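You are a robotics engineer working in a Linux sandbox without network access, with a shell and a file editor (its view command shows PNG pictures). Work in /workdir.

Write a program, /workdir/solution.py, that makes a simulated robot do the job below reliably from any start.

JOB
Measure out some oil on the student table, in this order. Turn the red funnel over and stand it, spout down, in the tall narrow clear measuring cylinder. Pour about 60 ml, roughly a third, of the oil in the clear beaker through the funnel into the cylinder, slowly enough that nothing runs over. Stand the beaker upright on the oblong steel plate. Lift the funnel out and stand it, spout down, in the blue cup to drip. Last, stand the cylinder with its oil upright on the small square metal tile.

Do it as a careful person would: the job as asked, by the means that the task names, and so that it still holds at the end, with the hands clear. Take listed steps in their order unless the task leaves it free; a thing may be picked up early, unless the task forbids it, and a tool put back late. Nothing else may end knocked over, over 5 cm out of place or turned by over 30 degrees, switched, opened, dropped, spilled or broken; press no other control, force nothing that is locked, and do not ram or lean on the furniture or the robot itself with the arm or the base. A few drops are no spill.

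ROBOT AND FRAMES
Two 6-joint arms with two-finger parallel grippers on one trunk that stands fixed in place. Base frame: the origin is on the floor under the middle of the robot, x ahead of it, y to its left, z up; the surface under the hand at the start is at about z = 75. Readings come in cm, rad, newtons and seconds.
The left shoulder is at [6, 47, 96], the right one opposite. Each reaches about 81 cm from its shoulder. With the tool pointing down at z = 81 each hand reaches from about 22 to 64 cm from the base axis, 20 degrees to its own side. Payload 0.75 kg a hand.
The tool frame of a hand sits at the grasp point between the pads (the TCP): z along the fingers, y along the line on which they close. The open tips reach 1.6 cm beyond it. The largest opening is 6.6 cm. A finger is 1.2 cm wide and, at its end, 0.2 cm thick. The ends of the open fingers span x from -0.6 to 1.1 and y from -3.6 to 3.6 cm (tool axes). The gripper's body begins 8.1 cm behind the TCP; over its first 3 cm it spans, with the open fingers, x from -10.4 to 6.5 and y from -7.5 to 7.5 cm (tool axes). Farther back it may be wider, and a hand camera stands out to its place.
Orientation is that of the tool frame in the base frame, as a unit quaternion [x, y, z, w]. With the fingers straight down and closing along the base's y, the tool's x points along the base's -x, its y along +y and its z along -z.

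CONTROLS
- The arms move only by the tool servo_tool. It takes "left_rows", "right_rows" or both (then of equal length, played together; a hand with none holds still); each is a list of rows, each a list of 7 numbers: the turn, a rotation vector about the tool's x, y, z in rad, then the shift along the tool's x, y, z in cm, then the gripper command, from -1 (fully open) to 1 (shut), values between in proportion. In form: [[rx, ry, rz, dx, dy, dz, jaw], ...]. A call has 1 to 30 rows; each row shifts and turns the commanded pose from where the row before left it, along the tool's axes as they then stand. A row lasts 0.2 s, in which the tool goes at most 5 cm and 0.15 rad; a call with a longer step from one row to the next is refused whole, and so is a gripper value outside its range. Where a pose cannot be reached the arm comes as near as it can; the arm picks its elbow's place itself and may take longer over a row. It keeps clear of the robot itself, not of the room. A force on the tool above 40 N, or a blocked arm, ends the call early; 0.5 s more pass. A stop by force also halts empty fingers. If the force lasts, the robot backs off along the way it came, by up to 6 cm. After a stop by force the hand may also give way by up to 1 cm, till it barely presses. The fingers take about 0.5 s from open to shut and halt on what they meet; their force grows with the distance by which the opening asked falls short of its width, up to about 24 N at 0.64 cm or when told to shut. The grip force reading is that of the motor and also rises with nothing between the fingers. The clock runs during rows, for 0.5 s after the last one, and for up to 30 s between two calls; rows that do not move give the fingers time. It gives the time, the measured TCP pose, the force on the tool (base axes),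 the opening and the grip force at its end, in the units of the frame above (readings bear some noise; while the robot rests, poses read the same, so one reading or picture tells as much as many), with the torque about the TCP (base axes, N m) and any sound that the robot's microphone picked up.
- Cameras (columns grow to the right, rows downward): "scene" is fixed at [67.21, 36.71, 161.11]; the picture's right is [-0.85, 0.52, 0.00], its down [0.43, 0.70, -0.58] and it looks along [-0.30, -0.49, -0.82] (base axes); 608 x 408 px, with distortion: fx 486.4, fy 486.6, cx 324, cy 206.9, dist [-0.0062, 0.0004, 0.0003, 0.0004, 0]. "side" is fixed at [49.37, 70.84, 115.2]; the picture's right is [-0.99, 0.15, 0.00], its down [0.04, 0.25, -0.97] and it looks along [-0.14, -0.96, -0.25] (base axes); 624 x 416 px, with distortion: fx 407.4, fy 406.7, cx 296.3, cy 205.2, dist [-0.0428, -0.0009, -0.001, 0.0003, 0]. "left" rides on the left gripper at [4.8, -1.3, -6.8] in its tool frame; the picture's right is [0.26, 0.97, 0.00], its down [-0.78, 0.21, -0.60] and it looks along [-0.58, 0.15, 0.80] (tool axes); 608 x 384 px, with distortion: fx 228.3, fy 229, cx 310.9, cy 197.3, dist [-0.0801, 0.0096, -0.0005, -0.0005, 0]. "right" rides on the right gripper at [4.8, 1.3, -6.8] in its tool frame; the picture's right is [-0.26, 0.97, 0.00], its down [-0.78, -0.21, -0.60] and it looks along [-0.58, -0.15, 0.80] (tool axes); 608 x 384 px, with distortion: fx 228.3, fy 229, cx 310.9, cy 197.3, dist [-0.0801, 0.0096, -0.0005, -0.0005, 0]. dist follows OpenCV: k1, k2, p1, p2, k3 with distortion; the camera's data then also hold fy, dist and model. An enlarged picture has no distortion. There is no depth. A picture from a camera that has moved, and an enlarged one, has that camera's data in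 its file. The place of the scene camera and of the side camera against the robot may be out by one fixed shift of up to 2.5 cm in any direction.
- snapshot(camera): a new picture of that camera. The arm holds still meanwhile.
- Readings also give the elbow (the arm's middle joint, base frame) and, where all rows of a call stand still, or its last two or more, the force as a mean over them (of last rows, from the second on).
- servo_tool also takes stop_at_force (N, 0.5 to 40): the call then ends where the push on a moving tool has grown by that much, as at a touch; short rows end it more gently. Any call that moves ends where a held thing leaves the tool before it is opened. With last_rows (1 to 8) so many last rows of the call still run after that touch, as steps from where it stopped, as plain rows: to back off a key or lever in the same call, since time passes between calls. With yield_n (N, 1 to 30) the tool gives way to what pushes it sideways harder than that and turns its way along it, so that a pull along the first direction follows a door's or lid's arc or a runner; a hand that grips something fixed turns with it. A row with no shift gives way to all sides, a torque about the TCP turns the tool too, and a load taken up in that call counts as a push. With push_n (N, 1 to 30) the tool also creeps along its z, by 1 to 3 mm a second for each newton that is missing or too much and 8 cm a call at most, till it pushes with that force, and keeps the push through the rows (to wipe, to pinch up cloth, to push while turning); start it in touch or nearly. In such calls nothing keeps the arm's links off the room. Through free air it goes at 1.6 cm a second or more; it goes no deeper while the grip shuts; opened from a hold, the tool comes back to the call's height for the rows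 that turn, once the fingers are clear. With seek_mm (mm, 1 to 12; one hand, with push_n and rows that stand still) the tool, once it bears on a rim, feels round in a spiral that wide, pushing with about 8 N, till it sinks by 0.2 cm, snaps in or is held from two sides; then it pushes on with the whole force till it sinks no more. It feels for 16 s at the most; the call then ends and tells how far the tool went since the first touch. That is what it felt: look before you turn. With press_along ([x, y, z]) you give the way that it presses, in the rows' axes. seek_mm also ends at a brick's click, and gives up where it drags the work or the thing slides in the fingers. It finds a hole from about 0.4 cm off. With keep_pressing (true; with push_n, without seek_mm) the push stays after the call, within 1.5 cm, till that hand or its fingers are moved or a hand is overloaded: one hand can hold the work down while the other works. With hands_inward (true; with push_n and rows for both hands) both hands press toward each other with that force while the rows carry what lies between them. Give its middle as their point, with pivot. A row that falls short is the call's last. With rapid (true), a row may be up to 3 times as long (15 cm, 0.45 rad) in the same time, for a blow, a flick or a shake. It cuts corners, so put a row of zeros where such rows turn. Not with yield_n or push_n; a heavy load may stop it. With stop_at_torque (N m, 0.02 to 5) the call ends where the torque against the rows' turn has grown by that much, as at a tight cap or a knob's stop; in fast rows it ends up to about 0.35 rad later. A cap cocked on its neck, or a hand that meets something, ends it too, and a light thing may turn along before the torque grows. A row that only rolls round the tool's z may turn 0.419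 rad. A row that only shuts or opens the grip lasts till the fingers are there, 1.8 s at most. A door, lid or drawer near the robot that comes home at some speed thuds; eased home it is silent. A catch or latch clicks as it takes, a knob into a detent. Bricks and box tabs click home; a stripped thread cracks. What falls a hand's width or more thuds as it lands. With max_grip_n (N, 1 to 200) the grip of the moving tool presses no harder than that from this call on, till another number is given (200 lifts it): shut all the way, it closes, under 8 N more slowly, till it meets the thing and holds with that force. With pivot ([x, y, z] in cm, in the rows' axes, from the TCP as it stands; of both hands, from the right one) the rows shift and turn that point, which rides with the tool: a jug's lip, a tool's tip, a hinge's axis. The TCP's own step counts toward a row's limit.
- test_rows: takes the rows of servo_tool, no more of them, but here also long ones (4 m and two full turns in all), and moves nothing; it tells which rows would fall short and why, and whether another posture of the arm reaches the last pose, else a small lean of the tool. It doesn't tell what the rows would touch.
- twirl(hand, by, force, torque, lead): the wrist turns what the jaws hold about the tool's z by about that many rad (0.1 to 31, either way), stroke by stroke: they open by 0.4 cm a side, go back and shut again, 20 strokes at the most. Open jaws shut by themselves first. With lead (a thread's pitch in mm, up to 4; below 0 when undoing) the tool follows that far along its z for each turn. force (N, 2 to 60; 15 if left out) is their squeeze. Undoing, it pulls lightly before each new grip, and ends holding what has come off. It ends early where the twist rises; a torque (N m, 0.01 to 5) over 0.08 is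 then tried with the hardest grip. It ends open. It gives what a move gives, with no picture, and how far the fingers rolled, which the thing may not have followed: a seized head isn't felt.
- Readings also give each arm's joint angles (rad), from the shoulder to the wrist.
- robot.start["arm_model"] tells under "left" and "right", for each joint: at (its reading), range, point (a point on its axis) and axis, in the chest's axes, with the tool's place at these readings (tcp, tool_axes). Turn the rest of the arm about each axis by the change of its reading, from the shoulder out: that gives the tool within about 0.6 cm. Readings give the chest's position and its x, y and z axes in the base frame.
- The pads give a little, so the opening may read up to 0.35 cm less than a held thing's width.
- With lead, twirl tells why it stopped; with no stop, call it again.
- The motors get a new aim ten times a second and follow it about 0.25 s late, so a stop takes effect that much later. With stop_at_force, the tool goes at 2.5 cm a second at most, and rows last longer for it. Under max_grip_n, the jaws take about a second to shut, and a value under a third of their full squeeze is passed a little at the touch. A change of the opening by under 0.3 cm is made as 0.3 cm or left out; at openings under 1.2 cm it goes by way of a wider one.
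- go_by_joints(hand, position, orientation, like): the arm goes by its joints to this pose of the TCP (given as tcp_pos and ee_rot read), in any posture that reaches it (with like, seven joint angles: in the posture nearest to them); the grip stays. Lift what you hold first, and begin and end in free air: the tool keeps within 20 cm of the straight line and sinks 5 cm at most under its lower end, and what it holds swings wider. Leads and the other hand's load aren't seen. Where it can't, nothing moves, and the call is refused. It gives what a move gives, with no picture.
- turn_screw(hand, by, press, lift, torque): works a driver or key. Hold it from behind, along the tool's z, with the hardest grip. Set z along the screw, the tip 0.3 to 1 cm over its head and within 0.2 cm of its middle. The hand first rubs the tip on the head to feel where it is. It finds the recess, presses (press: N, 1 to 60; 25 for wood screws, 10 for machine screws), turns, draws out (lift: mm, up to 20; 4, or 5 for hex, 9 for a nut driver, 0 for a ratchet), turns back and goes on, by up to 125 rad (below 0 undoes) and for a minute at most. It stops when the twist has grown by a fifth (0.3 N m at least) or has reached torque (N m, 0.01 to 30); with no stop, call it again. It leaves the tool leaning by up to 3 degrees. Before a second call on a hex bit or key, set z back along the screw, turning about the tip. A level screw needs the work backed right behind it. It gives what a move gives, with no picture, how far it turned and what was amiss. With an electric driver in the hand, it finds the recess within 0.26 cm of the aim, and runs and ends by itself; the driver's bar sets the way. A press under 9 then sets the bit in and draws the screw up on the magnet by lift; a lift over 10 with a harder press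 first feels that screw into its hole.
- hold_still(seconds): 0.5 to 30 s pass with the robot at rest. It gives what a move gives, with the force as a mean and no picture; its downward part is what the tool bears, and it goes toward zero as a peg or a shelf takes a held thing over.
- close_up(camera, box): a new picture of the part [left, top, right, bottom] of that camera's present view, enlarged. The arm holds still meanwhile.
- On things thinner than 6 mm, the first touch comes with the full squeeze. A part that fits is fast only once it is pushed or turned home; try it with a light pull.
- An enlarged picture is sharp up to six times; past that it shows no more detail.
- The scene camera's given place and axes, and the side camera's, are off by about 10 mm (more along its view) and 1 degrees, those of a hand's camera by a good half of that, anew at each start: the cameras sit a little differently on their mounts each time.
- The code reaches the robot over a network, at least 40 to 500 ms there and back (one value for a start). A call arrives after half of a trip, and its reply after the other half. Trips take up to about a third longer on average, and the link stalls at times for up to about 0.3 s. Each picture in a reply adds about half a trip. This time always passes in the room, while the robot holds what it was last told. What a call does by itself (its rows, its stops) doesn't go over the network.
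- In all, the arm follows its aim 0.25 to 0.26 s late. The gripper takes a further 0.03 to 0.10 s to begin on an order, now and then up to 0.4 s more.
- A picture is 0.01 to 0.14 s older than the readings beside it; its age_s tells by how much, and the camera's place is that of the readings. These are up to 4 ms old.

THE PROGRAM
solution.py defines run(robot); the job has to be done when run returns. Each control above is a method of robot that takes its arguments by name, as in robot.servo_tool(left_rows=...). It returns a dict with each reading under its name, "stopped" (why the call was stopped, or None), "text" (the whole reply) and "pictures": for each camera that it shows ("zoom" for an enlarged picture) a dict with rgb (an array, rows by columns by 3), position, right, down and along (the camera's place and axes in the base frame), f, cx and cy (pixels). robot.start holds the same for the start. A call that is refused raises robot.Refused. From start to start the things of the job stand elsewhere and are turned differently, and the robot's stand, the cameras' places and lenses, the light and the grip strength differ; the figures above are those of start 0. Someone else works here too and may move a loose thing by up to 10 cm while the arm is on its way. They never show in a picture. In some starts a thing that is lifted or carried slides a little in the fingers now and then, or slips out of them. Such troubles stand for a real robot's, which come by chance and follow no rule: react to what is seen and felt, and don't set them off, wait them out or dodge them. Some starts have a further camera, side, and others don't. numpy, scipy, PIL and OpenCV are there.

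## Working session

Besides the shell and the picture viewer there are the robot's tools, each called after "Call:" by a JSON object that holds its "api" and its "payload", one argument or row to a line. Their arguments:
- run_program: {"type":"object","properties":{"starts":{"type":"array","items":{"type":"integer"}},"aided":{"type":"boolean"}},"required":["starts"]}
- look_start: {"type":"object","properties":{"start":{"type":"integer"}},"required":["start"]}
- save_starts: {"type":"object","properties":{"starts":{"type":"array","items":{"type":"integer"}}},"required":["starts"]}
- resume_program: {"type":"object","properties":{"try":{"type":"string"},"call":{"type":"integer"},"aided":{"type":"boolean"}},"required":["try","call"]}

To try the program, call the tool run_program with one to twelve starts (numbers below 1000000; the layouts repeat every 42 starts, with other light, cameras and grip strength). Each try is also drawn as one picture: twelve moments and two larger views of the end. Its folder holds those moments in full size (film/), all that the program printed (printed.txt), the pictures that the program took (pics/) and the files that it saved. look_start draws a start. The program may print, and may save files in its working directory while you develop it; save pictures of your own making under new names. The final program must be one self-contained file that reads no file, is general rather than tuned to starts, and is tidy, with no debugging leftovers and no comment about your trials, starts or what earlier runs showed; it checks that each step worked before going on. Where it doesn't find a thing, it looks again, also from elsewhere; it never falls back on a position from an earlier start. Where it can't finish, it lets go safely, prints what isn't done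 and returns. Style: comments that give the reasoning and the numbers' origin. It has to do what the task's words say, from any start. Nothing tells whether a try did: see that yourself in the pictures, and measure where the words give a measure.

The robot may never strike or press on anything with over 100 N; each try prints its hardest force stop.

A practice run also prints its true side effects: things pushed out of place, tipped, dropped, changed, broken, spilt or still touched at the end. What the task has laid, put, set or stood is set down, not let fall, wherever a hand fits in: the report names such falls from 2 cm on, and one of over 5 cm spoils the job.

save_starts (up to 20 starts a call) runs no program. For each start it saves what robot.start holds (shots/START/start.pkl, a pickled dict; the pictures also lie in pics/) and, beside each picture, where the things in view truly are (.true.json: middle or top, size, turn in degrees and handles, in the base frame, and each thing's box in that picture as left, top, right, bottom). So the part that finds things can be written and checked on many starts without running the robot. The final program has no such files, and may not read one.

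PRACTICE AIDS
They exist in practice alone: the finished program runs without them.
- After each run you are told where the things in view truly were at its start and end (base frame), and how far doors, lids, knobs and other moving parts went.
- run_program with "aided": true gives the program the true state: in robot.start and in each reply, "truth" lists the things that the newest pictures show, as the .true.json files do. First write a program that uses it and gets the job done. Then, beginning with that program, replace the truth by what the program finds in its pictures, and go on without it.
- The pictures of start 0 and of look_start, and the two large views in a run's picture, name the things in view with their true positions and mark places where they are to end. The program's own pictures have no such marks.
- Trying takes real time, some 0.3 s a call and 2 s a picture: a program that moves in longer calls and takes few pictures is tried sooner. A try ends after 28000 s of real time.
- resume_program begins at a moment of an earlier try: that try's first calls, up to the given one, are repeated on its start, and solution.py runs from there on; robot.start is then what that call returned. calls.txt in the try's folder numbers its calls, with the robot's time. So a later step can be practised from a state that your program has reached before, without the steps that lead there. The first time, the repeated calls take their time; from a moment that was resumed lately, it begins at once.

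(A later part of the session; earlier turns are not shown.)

```bash
cd /workdir; cat src/p3_shapes.py src/p4_vision.py
```

```text
# ---------------------------------------------------------------------------
# The things and the robot as shapes.  Sizes were measured on enlarged pictures.
# A thing's origin is the middle of its foot (the funnel's: of its mouth), z along its axis.
# ---------------------------------------------------------------------------

TABLE = 75.0
# Round things as (height, radius) along their axis.
PROFILE = {
    "funnel": np.array([[0.0, 5.73], [0.63, 5.68], [7.25, 0.8], [12.45, 0.57]]),
    "cylinder": np.array([[0.0, 2.33], [17.0, 2.57]]),
    "beaker": np.array([[0.0, 2.95], [9.0, 3.28]]),
    "cup": np.array([[0.0, 3.25], [9.0, 3.52]]),
}
# Flat things as half length, half width and thickness.
SLAB = {"plate": (7.0, 3.5, 1.2), "tile": (3.2, 3.2, 0.9)}
THINGS = (*PROFILE, *SLAB)
GLASSES = ("cylinder", "beaker")
WALL, FLOOR = 0.15, 0.25  # thickness of the glass
# The funnel comes to rest where its cone is as wide as the vessel's inner rim: its mouth is then this high.
FUNNEL_REST = {"cylinder": 22.05, "cup": 12.85}
TAB_MIDDLE = 6.8  # the funnel's 2 x 2 cm tab lies in the plane of its mouth

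# Each kind of outline is an edge in one mix of red, green and blue, higher inside the thing.  The
# "red" and "grey" mixes are zero on the orange wood, lit or shaded, so shadows make no edges in them.
MIXES = {"red": (1.0, -1.4, 0.0), "blue": (-0.6, 0.0, 0.6), "grey": (-1.0, 0.0, 1.7), "black": (-0.15, -0.15, -0.15)}
# Glass and oil draw whatever lies behind them toward a colour, as measured across their edges.
# With it goes the weight of hue against lightness: glass mostly pales the wood, oil darkens it.
HAZES = {"glass": ((112, 110, 106), 1.5), "oil": ((108, 92, 62), 0.3)}
TINTS = (*MIXES, *HAZES)
TINT = {name: index for index, name in enumerate(TINTS)}


def radius(name, height):
    return np.interp(height, *PROFILE[name].T)


def ring(r, z, angles):
    """Points on a circle about the axis, with their tangents."""
    cos, sin = np.cos(angles), np.sin(angles)
    return np.stack([r * cos, r * sin, z + 0 * cos], -1), np.stack([-sin, cos, 0 * cos], -1)


def frustum_outline(low, high, eye, counts, tint):
    """The outline of a cut cone seen from eye, with so many points on its low rim, each flank and its high rim.

    Gives points, directions (the inside lies to their right in the picture), tints and whether
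    each point is on the outline.
    """
    (z0, r0), (z1, r1) = low, high
    toward = bearing(eye)[..., None]
    graze = ((r0 + (r1 - r0) * (eye[..., 2] - z0) / (z1 - z0)) / np.maximum(length(eye[..., :2]), 1e-6))[..., None]
    parts = []
    for side in (1, -1):
        angle = toward + side * np.arccos(np.clip(graze, -1, 1))
        a, b = ring(r0, z0, angle)[0], ring(r1, z1, angle)[0]
        points = a + ((np.arange(counts[1]) + 0.5) / max(counts[1], 1))[:, None] * (b - a)
        parts.append((points, -side * unit(b - a) + 0 * points, (np.abs(graze) < 1) & (points[..., 0] < np.inf)))
    for z, r, count, outward in ((z0, r0, counts[0], -1), (z1, r1, counts[2], 1)):
        angles = 2 * np.pi * (np.arange(count) + 0.5) / max(count, 1)
        points, tangents = ring(r, z, toward + angles)
        end_seen = (eye[..., 2:] - z) * outward > 0
        parts.append((points, tangents * np.where(end_seen, -outward, outward)[..., None],
                      (np.cos(angles) > graze) != end_seen))
    points, directions, shown = (np.concatenate(p, eye.ndim - 1) for p in zip(*parts))
    return points, directions, np.full(shown.shape, TINT[tint]), shown


def polyline_outline(corners, counts, eye, tint):
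    """Outline points along straight edges, for the same use as frustum_outline."""
    points, directions = [], []
    for a, b, count in zip(corners[:-1], corners[1:], counts):
        points.append(a + ((np.arange(count) + 1) / (count + 1))[:, None] * (b - a))
        directions.append(np.tile(unit(b - a), (count, 1)))
    points, directions = np.vstack(points), np.vstack(directions)
    shape = eye.shape[:-1] + points.shape
    return (np.broadcast_to(points, shape), np.broadcast_to(directions, shape),
            np.full(shape[:-1], TINT[tint]), np.ones(shape[:-1], bool))


def finger_outline(opening, eye):
    """The edges of both V-shaped fingers that their own camera sees, in the tool frame."""
    parts = []
    for side in (1, -1):
        y = opening / 2
        corners = np.array([[-1.88, y + 0.44, -2.9], [-0.29, y, 1.6], [0.66, y, 1.6],
                            [0.67, y + 0.25, 1.6], [1.40, y + 1.71, -1.9]]) * [1, side, 1]
        parts.append(polyline_outline(corners[::side], [16, 4, 0, 16][::side], eye, "black"))
    return parts


def outline(name, eye, fill=0.0, density=1.0):
    """The outline of a thing seen from eye (in the thing's frame); fill is the height of its oil."""
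    def counts(*numbers):
        return [int(np.ceil(n * density)) for n in numbers]

    if name == "fingers":
        parts = finger_outline(fill, eye)
    elif name in SLAB:
        a, b, top = SLAB[name]
        # The edges are rounded, so the top face seems to end a little below the top.
        corners = np.array([[a, b, 0], [a, -b, 0], [-a, -b, 0], [-a, b, 0], [a, b, 0]]) + (top - 0.13) * UP
        parts = [polyline_outline(corners, counts(10, 16 if a > b else 10) * 2, eye, "grey")]
    elif name == "funnel":
        mouth, band, neck, tip = PROFILE[name]
        parts = [frustum_outline(mouth, band, eye, counts(44, 0, 44), "red"),
                 frustum_outline(band, neck, eye, counts(0, 12, 0), "red"),
                 frustum_outline(neck, tip, eye, counts(0, 8, 6), "red")]
    elif name == "cup":
        parts = [frustum_outline(*PROFILE[name], eye, counts(28, 12, 28), "blue")]
    else:
        # Low down it is the inside of a glass that shows most clearly.
        bottom, level = ((z, radius(name, z) - WALL) for z in (FLOOR, fill))
        rim = PROFILE[name][-1]
        parts = [frustum_outline(bottom, rim, eye, counts(24, 20, 24), "glass")] if fill < 1 else [
            frustum_outline(bottom, level, eye, counts(28, 2 * fill, 20), "oil"),
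            frustum_outline((fill, radius(name, fill)), rim, eye, counts(0, rim[0] - fill, 20), "glass")]
    return tuple(np.concatenate(p, eye.ndim - 1) for p in zip(*parts))


def gripper_spheres(opening):
    """Spheres (x, y, z, radius) that cover a hand, in its tool frame; the first ten are the fingers.

    They follow the gripper's stated sizes and the fingers' outline in the pictures.
    """
    y = opening / 2
    finger = np.array([[0.15, y + 0.15, 1.2, 0.55], [0.1, y + 0.55, 0.0, 0.95], [-0.1, y + 1.1, -2.0, 1.5],
                       [-0.25, y + 1.7, -4.5, 2.2], [0.0, y + 2.0, -7.0, 2.5]])
    rail = [[0.0, y, -10.0, 2.5] for y in (-5.5, -1.8, 1.8, 5.5)]
    rest = [[4.6, -1.3, -8.5, 2.1], [4.6, 1.3, -8.5, 2.1], [-8.0, 0.0, -11.5, 3.3], [-4.0, 0.0, -11.5, 3.3],
            [0.0, 0.0, -13.5, 3.7], [0.0, 0.0, -17.0, 3.7]]
    return np.vstack([finger, finger * [1, -1, 1, 1], rail, rest])


def moved_spheres(T, spheres):
    centres = apply(T, spheres[:, :3])
    return np.concatenate([centres, np.broadcast_to(spheres[:, 3:], centres.shape[:-1] + (1,))], -1)


def arm_spheres(hand, q, opening):
    """Spheres that cover the hand, the forearm and the upper arm, in the base frame."""
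    elbow, wrist, tool = links(hand, q)
    forearm = np.array([[0, 0, -z, 3.8] for z in np.linspace(0, FOREARM, 7)])
    upper = np.array([[0, 0, -z, 5.0] for z in np.linspace(6, UPPER_ARM, 4)])
    return np.concatenate([moved_spheres(tool, gripper_spheres(opening)), moved_spheres(wrist, forearm),
                           moved_spheres(elbow, upper)], -2)


def distance_to(name, points):
    """About how far points (in the thing's frame) lie outside it, as if it were solid."""
    if name in SLAB:
        a, b, top = SLAB[name]
        out = np.abs(points - top / 2 * UP) - [a, b, top / 2]
        return length(np.maximum(out, 0)) + np.minimum(out.max(-1), 0)
    z, profile = points[..., 2], PROFILE[name]
    side = length(points[..., :2]) - radius(name, z)
    if name == "funnel":
        side = side * 0.81  # the cosine of the cone's 36 degrees
    end = np.maximum(-z, z - profile[-1, 0])
    return np.hypot(np.maximum(side, 0), np.maximum(end, 0)) + np.minimum(np.maximum(side, end), 0)


def behind_fingers(eye, points, opening):
    """Whether a hand's own fingers, two wedges that widen backward, hide points from its camera (tool frame)."""
    rays = points - eye
    steps = np.minimum(np.linspace(3, 13, 41), length(rays)[..., None])
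    x, y, z = np.moveaxis(eye + unit(rays)[..., None, :] * steps[..., None], -1, 0)
    back, out = 1.6 - z, np.abs(y) - opening / 2
    return ((back > -0.15) & (x > -0.45 - 0.354 * back) & (x < 0.85 + 0.22 * back)
            & (out > -0.12 + 0.097 * back) & (out < 0.45 + 0.5 * back)).any(-1)


def behind_spheres(points, eyes, spheres):
    """Whether spheres hide each of the points from each of the eyes."""
    rays, centres = eyes[..., None, :] - points, spheres[:, :3] - points[:, None]
    along = np.einsum("...pi,psi->...ps", unit(rays), centres)
    nearest = np.clip(along, 0, length(rays)[..., None])
    return (np.sum(centres ** 2, -1) - 2 * along * nearest + nearest ** 2 < spheres[:, 3] ** 2).any(-1)


def gap_between(a, b):
    """The least distance between the spheres b and each set of spheres in the stack a."""
    squares = np.sum(a[..., :3] ** 2, -1)[..., None] + np.sum(b[:, :3] ** 2, -1) - 2 * a[..., :3] @ b[:, :3].T
    return (np.sqrt(np.maximum(squares, 0)) - a[..., 3:] - b[:, 3]).min((-1, -2))


LEVELS = np.arange(FLOOR, 9.0, 0.02)  # oil heights up to the beaker's rim


def volumes(name):
    """The millilitres in an upright vessel at each of LEVELS."""
    return 0.02 * np.cumsum(np.pi * (radius(name, LEVELS) - WALL) ** 2)


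def beaker_holds(tilt):
    """The millilitres that stay in the beaker at this tilt: each slice keeps a segment of its circle."""
    r = radius("beaker", LEVELS) - WALL
    cut = np.arccos(np.clip((r[-1] - (9.0 - LEVELS) / np.tan(np.maximum(tilt, 1e-3))[..., None]) / r, -1, 1))
    return 0.02 * np.sum(r ** 2 * (cut - np.sin(cut) * np.cos(cut)), -1)


# ---------------------------------------------------------------------------
# Seeing: outlines are fitted to edges in the hand cameras' pictures
# ---------------------------------------------------------------------------

def camera_pose(picture):
    u, _, v = np.linalg.svd(np.column_stack([picture["right"], picture["down"], picture["along"]]))
    T = at(picture["position"])
    T[:3, :3] = u @ v
    return T


def sample(image, pixels):
    """Values of a picture at pixel positions (any shape, two numbers each), interpolated."""
    flat = pixels.reshape(-1, pixels.shape[-2], 2).astype(np.float32)
    values = cv2.remap(image, flat[..., 0], flat[..., 1], cv2.INTER_LINEAR, borderMode=cv2.BORDER_CONSTANT)
    return values.reshape(pixels.shape[:-1] + image.shape[2:])


def shades(rgb, weight):
    """Colours as their lightness and, with this weight, two hues that a shadow leaves alone."""
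    light = rgb.mean(-1, keepdims=True)
    return np.concatenate([light, rgb @ np.float32([[1, 0.5], [0, -1], [-1, 0.5]]) * (130 * weight / (light + 20))], -1)


def rung(value, ratio):
    """The nearest power of ratio, so that filtered pictures can be used again."""
    return ratio ** round(np.log(value) / np.log(ratio))


class View:
    """A picture from a hand's camera, with the readings that belong to it."""

    # Change of tint per pixel, as a share of the local brightness, that counts as a clear edge;
    # the grain of the wood and of the cameras stays under a third of it.
    CLEAR_EDGE = 0.045

    def __init__(self, hand, picture, q, openings, mount):
        self.hand, self.q, self.openings = hand, q, openings
        # The arm may have crept a little since its joints were read; the picture's own pose tells.
        self.creep = invert(forward(hand, q[hand])) @ camera_pose(picture) @ invert(mount)
        self.focal = np.array([picture["f"], picture.get("fy", picture["f"])])
        self.centre = np.array([picture["cx"], picture["cy"]])
        self.distortion = picture.get("dist", np.zeros(5))
        self.rgb = np.asarray(picture["rgb"], np.float32)
        self.brightness = cv2.GaussianBlur(self.rgb.mean(2), (0, 0), 4) + 30
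        black = cv2.GaussianBlur(self.rgb.max(2), (0, 0), 1) < 42  # nothing but the robot is that dark
        self.clear = 1 - cv2.dilate(black.astype(np.float32), np.ones((3, 3)))

    def project(self, points):
        """Pixels of points given in the camera's frame."""
        xy = points[..., :2] / np.maximum(points[..., 2:], 0.1)
        x, y = xy[..., 0], xy[..., 1]
        r2 = np.minimum(x * x + y * y, 4.0)
        k1, k2, p1, p2, k3 = self.distortion
        gain = 1 + r2 * (k1 + r2 * (k2 + r2 * k3))
        return np.stack([x * gain + 2 * p1 * x * y + p2 * (r2 + 2 * x * x),
                         y * gain + 2 * p2 * x * y + p1 * (r2 + 2 * y * y)], -1) * self.focal + self.centre

    def inside(self, pixels):
        return np.all((pixels > 3) & (pixels < np.array(self.rgb.shape[1::-1]) - 4), -1)

    def trace(self, T, points, directions):
        """Pixels and inward normals of an outline whose thing has the pose T in the camera's frame."""
        pixels = self.project(apply(T, points))
        along = unit(self.project(apply(T, points + 0.01 * directions)) - pixels)
        return pixels, np.stack([-along[..., 1], along[..., 0]], -1)

    def gradient(self, tint, scale):
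        """Slope of a tint over the picture, for edges that many pixels wide, in units of a clear edge."""
        name, rgb = TINTS[tint], cv2.GaussianBlur(self.rgb, (0, 0), 0.9 * scale)
        if name in MIXES:
            value, clear = rgb @ np.float32(MIXES[name]), self.CLEAR_EDGE * self.brightness
        else:
            # Glass halves the distance to its colour, so an edge is judged by that distance.
            colour, weight = HAZES[name]
            distance = length(shades(rgb, weight) - shades(np.float32(colour), weight))
            value, clear = -distance, 2 * self.CLEAR_EDGE * (distance + 40)
        return np.dstack([cv2.Sobel(value, -1, *way) * (scale / 8 / clear) for way in ((1, 0), (0, 1))])

    @functools.lru_cache(maxsize=20)
    def edge_field(self, tint, blur):
        """Edge directions, weak and strong edges counted alike, spread over blur pixels."""
        slope = self.gradient(tint, 1.0)
        # Each edge is scaled by its own peak, so a strong one gets no wider than a weak one.
        field = slope / np.maximum(cv2.dilate(length(slope), np.ones((7, 7))), 1)[..., None]
        if tint != TINT["black"]:
            field = field * self.clear[..., None]
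        return cv2.GaussianBlur(field, (0, 0), blur) * np.float32(np.hypot(1, blur / 1.4))

    def support(self, pixels, normals, tints, blur):
        """For each outline point, about 1 where an edge of its tint runs the right way through it."""
< truncated lines 295-442 >
...   self.q = {}        # the joint readings that the slack belongs to
        self.anchor = {}   # each thing's pose in the base frame or its holder's, which x then changes
        self.holder = {}
        self.lost = set(THINGS)  # things that have to be looked for
        self.fill = {"beaker": 6.0, "cylinder": 0.0}  # the height of the oil
        self.tab_votes = np.zeros(len(self.TAB_ANGLES))

    # -- poses for a state x (or a stack of states) --

    def offsets(self, hand, x=None):
        x = self.x if x is None else x
        return x[..., self.index[hand, "joints"]] + x[..., self.index[hand, "slack"]]

    def foot(self, hand):
        return self.x[self.index[hand, "foot"]]

    def tool(self, hand, x=None, view=None):
        x = self.x if x is None else x
        q = (self.q if view is None else view.q)[hand]
        T = at(x[..., self.index[hand, "foot"]]) @ forward(hand, q + self.offsets(hand, x))
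        return T @ view.creep if view is not None and view.hand == hand else T

    def camera(self, view, x=None):
        x = self.x if x is None else x
        return self.tool(view.hand, x, view) @ self.mounts[view.hand] @ to_pose(x[..., self.index[view.hand, "mount"]])

    def pose(self, name, x=None, view=None):
        x = self.x if x is None else x
        if name == "fingers":
            return self.tool(view.hand, x, view)
        T = self.anchor[name] @ to_pose(x[..., self.index[name]])
        return self.tool(self.holder[name], x, view) @ T if name in self.holder else T

    def place(self, name):
        return self.pose(name)[:3, 3]

    def in_hand(self, name):
        return self.anchor[name] @ to_pose(self.x[self.index[name]])

    def sliding(self, name):
        """The doubt about a held thing for a slide of 1 cm along the pads, which may also turn it between them."""
        T = self.in_hand(name)
        # The pads stay on a diameter of a glass, so that can move far only along its own axis.
        along, turning = (0.15, 0.1) if name in GLASSES else (1.0, 0.16)
        ways = to_pose(1e-4 * np.diag([along, 0.1, along, 0.02, turning, 0.02]))
        return np.vstack([to_six(invert(T) @ ways @ T) / 1e-4, [0, 0, 1 - along, 0, 0, 0]])

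    def linearise(self, pose_of):
        """A pose that depends on the state, and how it changes with it (in its own frame)."""
        T = pose_of(self.x)
        return T, to_six(invert(T) @ pose_of(self.x + 1e-5 * np.eye(len(self.x)))).T / 1e-5

    # -- changes --

    def arm_at(self, hand, q):
        """Takes new readings; the farther the arm has gone, the less of its slack is still known."""
        keep = np.exp(-np.abs(q - self.q.get(hand, q)).max() / 0.5)
        i = self.index[hand, "slack"]
        self.x[i] *= keep
        self.P[i] *= keep
        self.P[:, i] *= keep
        self.P[i, i] += (1 - keep ** 2) * self.SLACK ** 2
        self.q[hand] = q

    def put(self, name, T, doubt):
        """Starts a thing afresh at the pose T."""
        i = self.index[name]
        self.anchor[name], self.x[i], self.P[i], self.P[:, i] = T, 0, 0, 0
        self.holder.pop(name, None)
        self.loosen(name, doubt)

    def loosen(self, name, doubt):
        self.P[np.ix_(self.index[name], self.index[name])] += doubt.T @ doubt

    def hand_over(self, name, hand):
        """From now on the thing moves with that hand, or with none."""
        def pose_of(x):
            return self.pose(name, x) if hand is None else invert(self.tool(hand, x)) @ self.pose(name, x)
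        i, F = self.index[name], np.eye(len(self.x))
        self.anchor[name], F[i] = self.linearise(pose_of)
        self.x[i], self.P = 0, F @ self.P @ F.T
        self.holder.pop(name, None)
        if hand is not None:
            self.holder[name] = hand

    # -- pictures --

    def sight_test(self, view, name, own_gap=-0.1):
        """A function that tells which outline points of the thing nothing hides in this view."""
        camera, other = self.camera(view), OTHER[view.hand]
        to_tool = invert(self.tool(view.hand, view=view)) @ camera
        arm = arm_spheres(other, view.q[other] + self.offsets(other), view.openings[other])
        arm = moved_spheres(invert(camera) @ at(self.foot(other)), arm + [0, 0, 0, 0.2])
        solids = [(n, invert(self.pose(n, view=view)) @ camera) for n in PROFILE
                  if n in self.anchor and n not in (name, "cylinder")]

        def in_sight(T, points, shown):
            if name == "fingers":
                return shown.copy(), shown
            points = apply(T, points)
            far, rays = length(points)[:, None], unit(points)

            def along(distances, frame):
                return apply(frame, rays[:, None] * distances[..., None])

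            if name == "funnel":  # where red lies before or behind red there is no edge
                shown = shown & (distance_to(name, along(far + np.linspace(-12, 12, 49), invert(T))).min(1) > own_gap)
            seen = shown & ~behind_spheres(points, np.zeros(3), arm)
            for solid, frame in solids:
                middle = rays @ apply(invert(frame), 5 * UP[None])[0]
                distances = np.minimum(middle[:, None] + np.linspace(-8, 8, 25), far)
                seen &= distance_to(solid, along(distances, frame)).min(1) > 0.1
            return seen & ~behind_fingers(to_tool[:3, 3], apply(to_tool, points), view.openings[view.hand]), shown
        return in_sight

    def fit(self, view, name, doubt=SURE):
        """Fits the thing in this view, allowing for that much more doubt about its pose than the filter has."""
        T, H = self.linearise(lambda x: invert(self.camera(view, x)) @ self.pose(name, x, view))
        spread = H @ self.P @ H.T + doubt.T @ doubt + 1e-8 * np.eye(6)
        fill = view.openings[view.hand] if name == "fingers" else self.fill.get(name, 0.0)
        fit = Fit(view, name, fill, T, spread, self.sight_test(view, name))
        fit.H, fit.prior, fit.doubt = H, spread, doubt
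        return fit

    def accept(self, fit):
        if fit.doubt is not SURE:
            self.loosen(fit.name, fit.doubt)
        # The fit's spread is the prior's narrowed by the picture, and its change answers to both.
        told = np.linalg.inv(fit.spread) - np.linalg.inv(fit.prior)
        gain = self.P @ fit.H.T @ np.linalg.inv(np.eye(6) + told @ fit.H @ self.P @ fit.H.T)
        self.x = self.x + gain @ np.linalg.solve(fit.spread, fit.change)
        self.P = self.P - gain @ told @ fit.H @ self.P
        self.P = (self.P + self.P.T) / 2

    def doubts(self, name):
        """How much a thing may have moved since it was last seen, from the likeliest case on."""
        if name in self.holder:
            return [slide * self.sliding(name) for slide in (0.12, 0.5, 1.5, 3.5)]
        if name == "funnel" and self.pose(name)[2, 2] < 0.9:
            return [0.12 * LOOSE, 0.5 * LOOSE]  # anywhere but on its mouth it may rock
        return [0.06 * STANDING, 0.6 * STANDING]

    def sight(self, views, name):
        """Fits a thing in one or two views with the least doubt that explains them, and learns from the good fits.

        Clutter behind a glass can feign a slide in one view, so a larger doubt has to do clearly better over both.
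        """
        x, P, doubts, best = self.x, self.P, self.doubts(name), None
        for doubt, order in itertools.product(doubts, itertools.permutations(views)):
            self.x, self.P, fits = x, P.copy(), []
            for view, allowed in zip(order, (doubt, doubts[0])):
                fits.append(self.fit(view, name, allowed))
                if fits[-1].good:
                    self.accept(fits[-1])
            matched = sum(fit.matched for fit in fits)
            quality = matched / (sum(fit.seen for fit in fits) + 4)
            if best is None or matched > best[0] + 4 and quality > best[1] + 0.12:
                best = matched, quality, fits, self.x, self.P
            if best[1] > 0.75 or max(fit.share for fit in best[2]) < 0.25:
                break
        fits, self.x, self.P = best[2:]
        for fit in fits:
            if fit.good and name == "funnel":
                self.vote_on_tab(fit.view)
        return fits

    def support(self, views, name, poses, blur, density):
        """For each of many poses of a thing, the mean support for its outline over the views that show it."""
        total, weights = 0.0, 0.0
        for view in views:
            T = invert(self.camera(view)) @ poses
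            points, directions, tints, shown = outline(name, invert(T)[:, :3, 3], self.fill.get(name, 0.0), density)
            pixels, normals = view.trace(T, points, directions)
            weight = shown * sample(view.clear, pixels) / shown.sum(1, keepdims=True)
            total += np.sum(view.support(pixels, normals, tints, blur).clip(-0.3, 1) * weight, 1)
            weights += weight.sum(1)
        return total / (weights + 0.2 + 0.1 * len(views))

    def candidates(self, views, name, fallen=False):
        """The likeliest resting poses of a thing, with their support, best first; fallen: the funnel on its side."""
        places = shift(*np.mgrid[20:82:1.0, -42:46:1.0].reshape(2, -1), TABLE)  # all that the arms can reach
        free = np.ones(len(places), bool)
        for other in set(self.anchor) - set(self.holder) - {name}:
            distance = distance_to(other, apply(invert(self.pose(other)), places[:, :3, 3]))
            if (other in SLAB) == (name in SLAB):
                free &= distance > 2
            elif other in SLAB:
                places[distance < 0.1, 2, 3] += SLAB[other][2]
        # On its side the funnel rests on its rim and its tip, with its axis 22.5 degrees off level.
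        rest = shift(z=5.29) @ turn(Y, np.radians(112.5)) if fallen else np.eye(4)
        yaws = {"plate": np.arange(0, 180, 12), "tile": np.arange(0, 90, 15),
                "funnel": np.arange(0, 360, 15) if fallen else [0]}.get(name, [0])
        places, turns = places[free], turn(Z, np.radians(yaws))
        support = np.array([in_parts(lambda poses: self.support(views, name, poses, 2.2, 0.35), places @ T @ rest, 1000)
                            for T in turns])
        poses, support = places @ turns[support.argmax(0)], support.max(0)
        steps = np.arange(-0.75, 0.8, 0.25)
        nudges = np.array([shift(dx, dy) @ turn(Z, yaw) @ rest for dx in steps for dy in steps
                           for yaw in (steps / 6 if len(yaws) > 1 else [0.0])])
        found = []
        for _ in range(4):
            best = poses[support.argmax()]
            support[length(poses[:, :3, 3] - best[:3, 3]) < 3] = -1
            fine = self.support(views, name, best @ nudges, 1.0, 1.0)
            found.append((fine.max(), best @ nudges[fine.argmax()]))
        return sorted(found, key=lambda candidate: -candidate[0])

    def held_candidates(self, views, name):
        """The same for a held thing that has slipped, and that the pads have caught again, swung about them."""
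        # It can drop by up to 7 cm before it is out of the fingers.
        x, z, swing, drop = np.random.default_rng(0).uniform([-1.2, -1.2, -0.8, -1], [1.2, 1.2, 0.8, 7], (8000, 4)).T
        poses = self.tool(self.holder[name]) @ shift(x, 0, z) @ turn(Y, swing) @ self.in_hand(name) @ shift(z=-drop)
        support = in_parts(lambda part: self.support(views, name, part, 1.5, 0.6), poses, 1000)
        found = []
        for _ in range(4):
            best = support.argmax()
            found.append((self.support(views, name, poses[best, None], 1.0, 1.0)[0], poses[best]))
            support[np.hypot(drop - drop[best], 6 * (swing - swing[best])) < 1.5] = -1
        return found

    def gauge_beaker(self, views, spread):
        """Finds how high the oil stands in the beaker, within spread of the height assumed so far."""
        fills, qualities = self.fill["beaker"] + np.linspace(-spread, spread, 13), []
        for self.fill["beaker"] in fills:
            qualities.append(np.mean([self.fit(view, "beaker").quality for view in views]))
        # A range of heights fits about equally well; its middle is taken.
        self.fill["beaker"] = np.average(fills, weights=np.exp(40 * np.array(qualities)))

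    def vote_on_tab(self, view):
        """Notes where around the funnel's mouth there is red beyond the rim, and where there is none."""
        T = invert(self.camera(view)) @ self.pose("funnel", view=view)
        if abs(unit(invert(T)[:3, 3])[2]) < 0.3:  # seen edge on, the tab is too thin to show
            return
        points = ring(TAB_MIDDLE + 0.2, 0.1, self.TAB_ANGLES)[0]
        pixels = view.project(apply(T, points))
        seen = self.sight_test(view, "funnel", 0.4)(T, points, view.inside(pixels))[0]
        colours = sample(view.rgb, pixels[None])[0]  # the wood's red is about 1.3 times its green
        self.tab_votes += seen * np.where(colours[:, 0] > 1.9 * colours[:, 1] + 8, 1, -1)

    def tab_places(self):
        """The angles about the funnel's axis at which its tab may be."""
        best = self.tab_votes.max()
        return self.TAB_ANGLES[self.tab_votes >= (0.5 * best if best > 0 else best)]


def oil_level(world, before, view, known):
    """The height of the oil in the cylinder, from what has changed since the picture before, when it was known.

    Seen from above, a level splits the cylinder's picture into the oil's side, the oil's top and
    unchanged glass; the best split is the level.
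    """
    eye = (invert(world.pose("cylinder")) @ world.camera(view))[:3, 3]
    heights, angles = np.arange(FLOOR, 14.0, 0.05)[:, None], bearing(eye) + np.linspace(-1.1, 1.1, 31)
    front = ring(radius("cylinder", heights) - WALL, heights, angles)[0]
    rays = front - eye
    # A ray that enters the round wall leaves it again after a chord, at this height.
    back = heights - 2 * rays[..., 2] * np.sum(front[..., :2] * rays[..., :2], -1) / np.sum(rays[..., :2] ** 2, -1)
    seen, colours = (back > known) | (known <= FLOOR), []
    for picture in (before, view):  # each has its own exposure and, as the arm creeps, its own pose
        pixels = picture.project(apply(invert(world.camera(picture)) @ world.pose("cylinder"), front))
        logs = np.log(cv2.GaussianBlur(picture.rgb + 20, (0, 0), 2))
        colours.append(sample(logs, pixels) - np.median(logs[::4, ::4], (0, 1)))
        seen &= picture.inside(pixels)
    # The oil's side turns the picture orange and its top turns it dark: the colours' logarithms fall by
    # 0.3 to 0.7.  Grain and moving shadows change them by about 0.1, so a part counts from 0.2 on.
    change = np.clip(colours[1] - colours[0], -0.7, 0.1)

    def score(level):
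        parts = seen & (heights < level), seen & (heights >= level) & (back < level)
        return sum(np.sum(change[part].sum(0) ** 2) / (part.sum() + 30) - 0.2 ** 2 * part.sum() for part in parts)
    level = max(LEVELS[LEVELS >= known], key=score, default=known)
    return level if score(level) > 20 else known
```

```bash
cd /workdir; cat src/p5_plan.py
```

```text
# ---------------------------------------------------------------------------
# Planning.  Joint angles here are the true ones: readings plus the offsets found.
# ---------------------------------------------------------------------------

HEADINGS = turn(Z, np.radians(np.arange(0, 360, 12)))
# The arms stand on a platform whose front edge and top are at about this x and z.
PLATFORM = (18.0, 83.5)
# Under this bend the wrist is near its singular posture, where small tool moves swing it round.
LEAST_BEND = 0.28
# How much a joint's travel counts in the length of a way.
JOINT_WEIGHT = np.array([1.0, 1.0, 0.8, 0.4, 0.5, 0.25])


class Grips:
    """The ways to hold a round thing from one side: tool poses in its frame, and how much each is disliked.

    opening is that of the fingers as they come, widths what they may read once shut, and level the
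    last part of their way in, which is level instead of along the fingers.
    """

    def __init__(self, poses, penalties, opening, widths, level=0.0):
        self.poses, self.penalties = np.array(poses), np.array(penalties)
        self.opening, self.widths, self.level = opening, widths, level

    def backed(self, T, distance):
        """The tool pose that far out of the grip T."""
        level = min(distance, self.level)
        return at(-level * unit(T[..., :3, 2] * [1, 1, 0])) @ T @ shift(z=level - distance)


def side_grips(heights, dips, best_dip, short=0.0, **sizes):
    """Grips from the side with the fingers sloping down."""
    pairs = list(itertools.product(heights, dips))
    return Grips([shift(z=height) @ aim(0.0, dip) @ shift(z=-short) for height, dip in pairs],
                 [2 * abs(dip - best_dip) for _, dip in pairs], **sizes)


def rim_grips(slants, **sizes):
    """Grips that pinch the funnel's wall just inside the rim, one finger in and one out."""
    # Pinched there, the wall lies 30.5 degrees off the axis.  A slant in its plane gives more reach.
    wall = shift(5.47, 0, 0.6) @ turn(Y, -np.radians(30.5)) @ turn(Z, np.pi / 2)
    pairs = list(itertools.product(slants, (0, np.pi)))
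    return Grips([wall @ turn(Y, slant) @ shift(z=0.4) @ turn(Z, flip) for slant, flip in pairs],
                 [4 * slant ** 2 for slant, _ in pairs], **sizes)


# Heights and widths follow from PROFILE, the widths with room for the pads' give and a slanted hold.
BY_SPOUT = side_grips([10.0], [0.25, 0.4, 0.55, 0.7, 0.85], 0.45, 0.5, opening=4.0, widths=(0.7, 2.4))
BY_RIM = rim_grips([-0.95, -0.7, -0.35, 0.0, 0.35, 0.7, 0.95], opening=2.6, widths=(0.1, 1.2))
# The beaker's top is as wide as the open hand and would wedge in it, so it is held near its foot.
BY_FOOT = side_grips([2.7], [0.5, 0.6, 0.7, 0.8], 0.5, opening=FULL_OPENING, widths=(5.6, 6.55), level=3.0)
BY_WAIST = side_grips([9.0, 12.0], [0.15, 0.3, 0.45, 0.6, 0.75], 0.4, opening=FULL_OPENING, widths=(4.0, 5.5))


def surface_spheres(name):
    """Points (as spheres of no size) over the outside of a round thing, about 2 cm apart."""
    top = PROFILE[name][-1, 0]
    rings = [ring(radius(name, z), z, np.linspace(0, 2 * np.pi, 4 + int(2 * radius(name, z)), endpoint=False))[0]
             for z in np.linspace(0, top, 2 + int(top / 3))]
    return np.pad(np.vstack(rings), ((0, 0), (0, 1)))


def raised(T, height):
    return shift(z=height) @ T


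def travel(a, b):
    return length((a - b) * JOINT_WEIGHT)


class Planner:
    """Judges postures of one arm among the things as they are now known, and finds ways between them."""

    def __init__(self, world, hand, readings, openings, rng):
        self.world, self.hand, self.rng = world, hand, rng
        self.foot = world.foot(hand)
        self.opening = openings[hand]
        self.start = readings + world.offsets(hand)
        self.things = {name: world.pose(name) for name in world.anchor if world.holder.get(name) != hand}
        self.load = None
        for name, holder in world.holder.items():
            if holder == hand:
                self.load = name, world.in_hand(name)
        other = OTHER[hand]
        self.other_arm = arm_spheres(other, world.q[other] + world.offsets(other), openings[other])
        self.other_arm[:, :3] += world.foot(other)

    def joints(self, T, bend):
        return inverse(self.hand, at(-self.foot) @ T, bend)

    def tool(self, q):
        return at(self.foot) @ forward(self.hand, q)

    def spheres(self, q, opening):
        spheres = arm_spheres(self.hand, q, opening)
        spheres[..., :3] += self.foot
        return spheres

    def gap_to_things(self, spheres, names):
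        gap = np.full(spheres.shape[:-2], 99.0)
        for name in names:
            points = apply(invert(self.things[name]), spheres[..., :3])
            distance = distance_to(name, points)
            if name == "funnel":
                tabs = ring(TAB_MIDDLE, 0.0, self.world.tab_places()[::2])[0]
                distance = np.minimum(distance, length(points[..., None, :] - tabs).min(-1) - 0.8)
            if name in self.world.lost and name in PROFILE:
                # It may have been moved by 10 cm any way, so all that room is shunned, up to the tallest thing.
                aside = length(spheres[..., :2] - self.things[name][:2, 3])
                distance = np.minimum(distance, np.maximum(aside - 14, spheres[..., 2] - TABLE - 19))
            gap = np.minimum(gap, (distance - spheres[..., 3]).min(-1))
        return gap

    def gap(self, q, opening=None, load=None, target=None, support=(), arms=True):
        """The least distance from arm and load to anything else, for a stack of postures.

        The fingers may touch the target, and the load may touch its supports.
        """
        spheres = self.spheres(q, self.opening if opening is None else opening)
        others = [name for name in self.things if name != target and (load is None or name != load[0])]
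        gap = self.gap_to_things(spheres, others)
        if target in self.things:
            gap = np.minimum(gap, self.gap_to_things(spheres[..., 10:, :], [target]) + 1.0)
        if load is not None:
            carried = moved_spheres(self.tool(q) @ load[1], surface_spheres(load[0]))
            gap = np.minimum(gap, self.gap_to_things(carried, [name for name in others if name not in support]))
            if not support:
                gap = np.minimum(gap, carried[..., 2].min(-1) - TABLE)
            spheres = np.concatenate([carried + [0, 0, 1.5 * bool(support), 0], spheres], -2)
        moving = spheres[..., :-4, :]  # the upper arm is always over the platform
        x, z, r = moving[..., 0], moving[..., 2], moving[..., 3]
        platform = np.hypot(np.maximum(x - PLATFORM[0], 0), np.maximum(z - PLATFORM[1], 0))
        gap = np.minimum(gap, (np.minimum(z - TABLE, platform) - r).min(-1))
        if arms:
            gap = np.minimum(gap, gap_between(spheres, self.other_arm) - 1.0)
        return gap

    def rate(self, poses, **options):
        """Rates short runs of tool poses (..., steps, 4, 4) for both wrist bends; the options are those of gap.

        Gives merits (2, ...), minus infinity for what cannot be done, and joint angles (2, ..., steps, 6).
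        """
        q = np.array([self.joints(poses, bend) for bend in (1, -1)])
        room = np.minimum(joint_room(q), np.nan_to_num(np.abs(q[..., 4])) - LEAST_BEND).min(-1)
        smooth = np.nan_to_num(np.abs(np.diff(q, axis=-2))).max((-1, -2)) < 1.2
        good = (room > 0) & smooth
        merit = np.full(room.shape, -np.inf)
        if good.any():
            gap = in_parts(lambda runs: self.gap(runs, arms=False, **options).min(-1), q[good])
            # Room to spare counts up to 4 cm and 0.25 rad; a rolled-over forearm is less stiff and sure.
            merit[good] = (np.where(gap > 0.4, 3 * np.log(np.clip(gap, 0.4, 4) / 4), -np.inf)
                           + 8 * np.minimum(room[good] - 0.25, 0) - 0.3 * np.abs(q[good][..., 3]).max(-1)
                           - 30 * np.maximum(EASY_ELBOW - q[good][..., 2].min(-1), 0) ** 2)
        return merit, q

    def line(self, T):
        """Joint angles that take the tool straight to T."""
        begin = self.tool(self.start)
        step = to_six(invert(begin) @ T)
        count = 2 + int(max(length(step[:3]) / 0.7, length(step[3:]) / 0.04))
        return self.along(begin @ to_pose(np.linspace(0, 1, count)[1:, None] * step))

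    def along(self, poses):
        path = self.joints(poses, np.sign(self.start[4]))
        # Corrections may use up a little of the room that the plan left.
        if joint_room(path).min() < -0.05 or np.abs(np.diff(np.vstack([self.start, path]), axis=0)).max() > 0.5:
            raise Trouble(f"the {self.hand} arm cannot go straight there")
        return path

    def vias(self, ends, count=700):
        """Postures to go by between two others: behind and above each end, and at random around and above both."""
        tools, rng = self.tool(ends), self.rng
        exits = np.array([raised(T @ shift(z=-back), up)
                          for T in tools for back in (0, 4, 9) for up in (0.1, 4, 9, 16, 24)])
        share = np.clip(rng.uniform(-0.2, 1.2, count), 0, 1)
        end = share.round().astype(int)
        swing = wrap(np.diff(bearing(tools[:, :3, 1])))
        poses = turn(Z, (share - end) * swing + rng.normal(0, 0.3, count)) @ tools[end]
        begin, finish = tools[:, :3, 3]
        places = begin + share[:, None] * (finish - begin) + rng.uniform(0, 24, (count, 1)) * UP
        poses[:, :3, 3] = places + rng.normal(0, 1, (count, 3)) * rng.uniform(0, 10, (count, 1))
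        blends = ends[0] + share[:, None] * (ends[1] - ends[0]) + rng.normal(0, 0.25, (count, 6)) - [0, 0.3, 0, 0, 0, 0]
        vias = np.vstack([self.joints(exits, np.repeat(np.sign(ends[:, 4]), len(exits) // 2)),
                          rng.permutation(np.vstack([self.joints(poses, 1), self.joints(poses, -1), blends]))])
        return vias[(joint_room(vias) > 0) & (vias[:, 2] > min(EASY_ELBOW, *ends[:, 2]) - 0.1)]

    def way(self, goal, hints=np.zeros((0, 6)), arms=True):
        """A free way to the posture goal, straight in the joints between via postures; hints are such postures."""
        ends = np.array([self.start, goal])
        places, end_gaps = self.tool(ends)[:, :3, 3], self.gap(ends, load=self.load, arms=arms)

        def leaning(q):
            return np.arccos((self.tool(q) @ self.load[1])[..., 2, 2].clip(-1, 1))

        def upright(q):
            if self.load is None or self.load[0] not in GLASSES:
                return np.ones(q.shape[:-1], bool)
            return leaning(q) < max(leaning(ends).max() + 0.05, 0.2)  # 0.2 raises the oil by 0.6 cm on one side

        def free(q):
            # 3 cm from everything, except close to the two ends, which may be nearer than that.
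            away = length(self.tool(q)[:, None, :3, 3] - places)
            needed = np.minimum((end_gaps - 0.3 + 0.15 * away).min(1), 3.0)
            return upright(q) & (self.gap(q, load=self.load, arms=arms) > needed)

        def clear_between(a, b):
            return free(np.linspace(a, b, 3 + int(travel(a, b) / 0.025))).all()

        if clear_between(*ends):
            return self.past_singularity(ends)
        vias = np.vstack([hints, self.vias(ends)])
        nodes = np.vstack([ends, vias[in_parts(free, vias)][:220]])
        # Long legs cost more than their length, since they are the ones that turn out blocked.
        costs = (travel(nodes[:, None], nodes) + 0.1) ** 1.3
        costs[~in_parts(upright, (nodes[:, None] + nodes) / 2)] = np.inf
        checked = set()
        for _ in range(1500):
            distances, before = dijkstra(costs, indices=1, return_predecessors=True)
            if np.isinf(distances[0]):
                break
            chain = [0]
            while chain[-1] != 1:
                chain.append(before[chain[-1]])
            for a, b in zip(chain, chain[1:]):
                if (a, b) not in checked and not clear_between(nodes[a], nodes[b]):
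                    costs[a, b] = costs[b, a] = np.inf
                    break
                checked.add((a, b))
            else:
                return self.past_singularity(nodes[chain])
        raise Trouble(f"no free way for the {self.hand} arm")

    @staticmethod
    def past_singularity(corners):
        """Fills in a way; where the wrist is straight the forearm's roll waits, so the robot cannot mistake it."""
        path = np.vstack([np.linspace(a, b, 60)[1:] for a, b in zip(corners, corners[1:])])
        steps = np.diff(np.vstack([corners[0], path]), axis=0)
        owed = 0.0
        for q, step in zip(path[:-1], steps):
            paid = -step[3] if abs(q[4]) < 0.12 else np.clip(owed, -0.03, 0.03)
            owed -= paid
            q[3] -= owed
            q[5] += owed  # the hand's own roll stands in for it meanwhile
        return np.clip(path, JOINT_LOW - 0.08, JOINT_HIGH + 0.08)

    def lookouts(self, points, busy, dips):
        """Postures from which this hand's camera sees the points past the other arm, and their merits.

        busy holds spheres for the other arm's coming postures; dips bounds how steeply to look down.
        """
        mount = self.world.mounts[self.hand]
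        # The part of the picture that the fingers leave free lies 12 to 24 degrees off the tool's axis.
        heading, dip, distance, off = np.array(list(itertools.product(
            np.radians(np.arange(0, 360, 15)), np.linspace(*dips, 3), (26, 34, 44, 56), (0.21, 0.42)))).T
        eyes = points.mean(0) - distance[:, None] * aim(heading, dip)[:, :3, 2]
        poses = at(eyes) @ aim(heading, dip + off) @ at(-mount[:3, 3])
        q = np.vstack([self.joints(poses, 1), self.joints(poses, -1)])
        q = q[(joint_room(q) > 0) & (q[:, 2] > EASY_ELBOW) & (np.abs(q[:, 3]) < 2.0) & (np.abs(q[:, 4]) > 0.15)]
        solids = [name for name in PROFILE if name in self.things
                  and distance_to(name, apply(invert(self.things[name]), points)).min() > 0.1]

        def merits(q):
            tools, spheres = self.tool(q), self.spheres(q, FULL_OPENING)
            eyes, local = (tools @ mount)[:, :3, 3], apply(invert(tools), points)
            image = apply(invert(mount), local)
            # The picture spans slopes of about 1.3 to each side and 0.85 up and down.
            seen = np.all(np.abs(image[..., :2]) < [1.1, 0.72] * image[..., 2:], -1)
            seen &= ~behind_fingers(mount[:3, 3], local, FULL_OPENING - 0.6) & ~behind_spheres(points, eyes, busy)
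            sight = points[:, None] + unit(eyes[:, None] - points)[:, :, None] * np.arange(2.0, 26.0, 1.5)[:, None]
            for name in solids:
                seen &= distance_to(name, apply(invert(self.things[name]), sight)).min(2) > 0.3
            apart, lowest = gap_between(spheres, busy), (spheres[..., 2] - spheres[..., 3])[:, :-4].min(1)
            merit = (14 * seen.mean(1) - 0.06 * length(eyes - points.mean(0)) - 0.5 * travel(q, self.start)
                     + 0.3 * np.minimum(apart, 14) + 0.3 * np.minimum(lowest, 96))  # over even the tallest thing
            # The hand keeps away from the other arm, the things and the trunk.
            safe = (apart > 5) & (self.gap(q, FULL_OPENING) > 4) & (tools[:, 0, 3] > PLATFORM[0])
            return np.where(safe, merit, -np.inf)
        return q, in_parts(merits, q)
```

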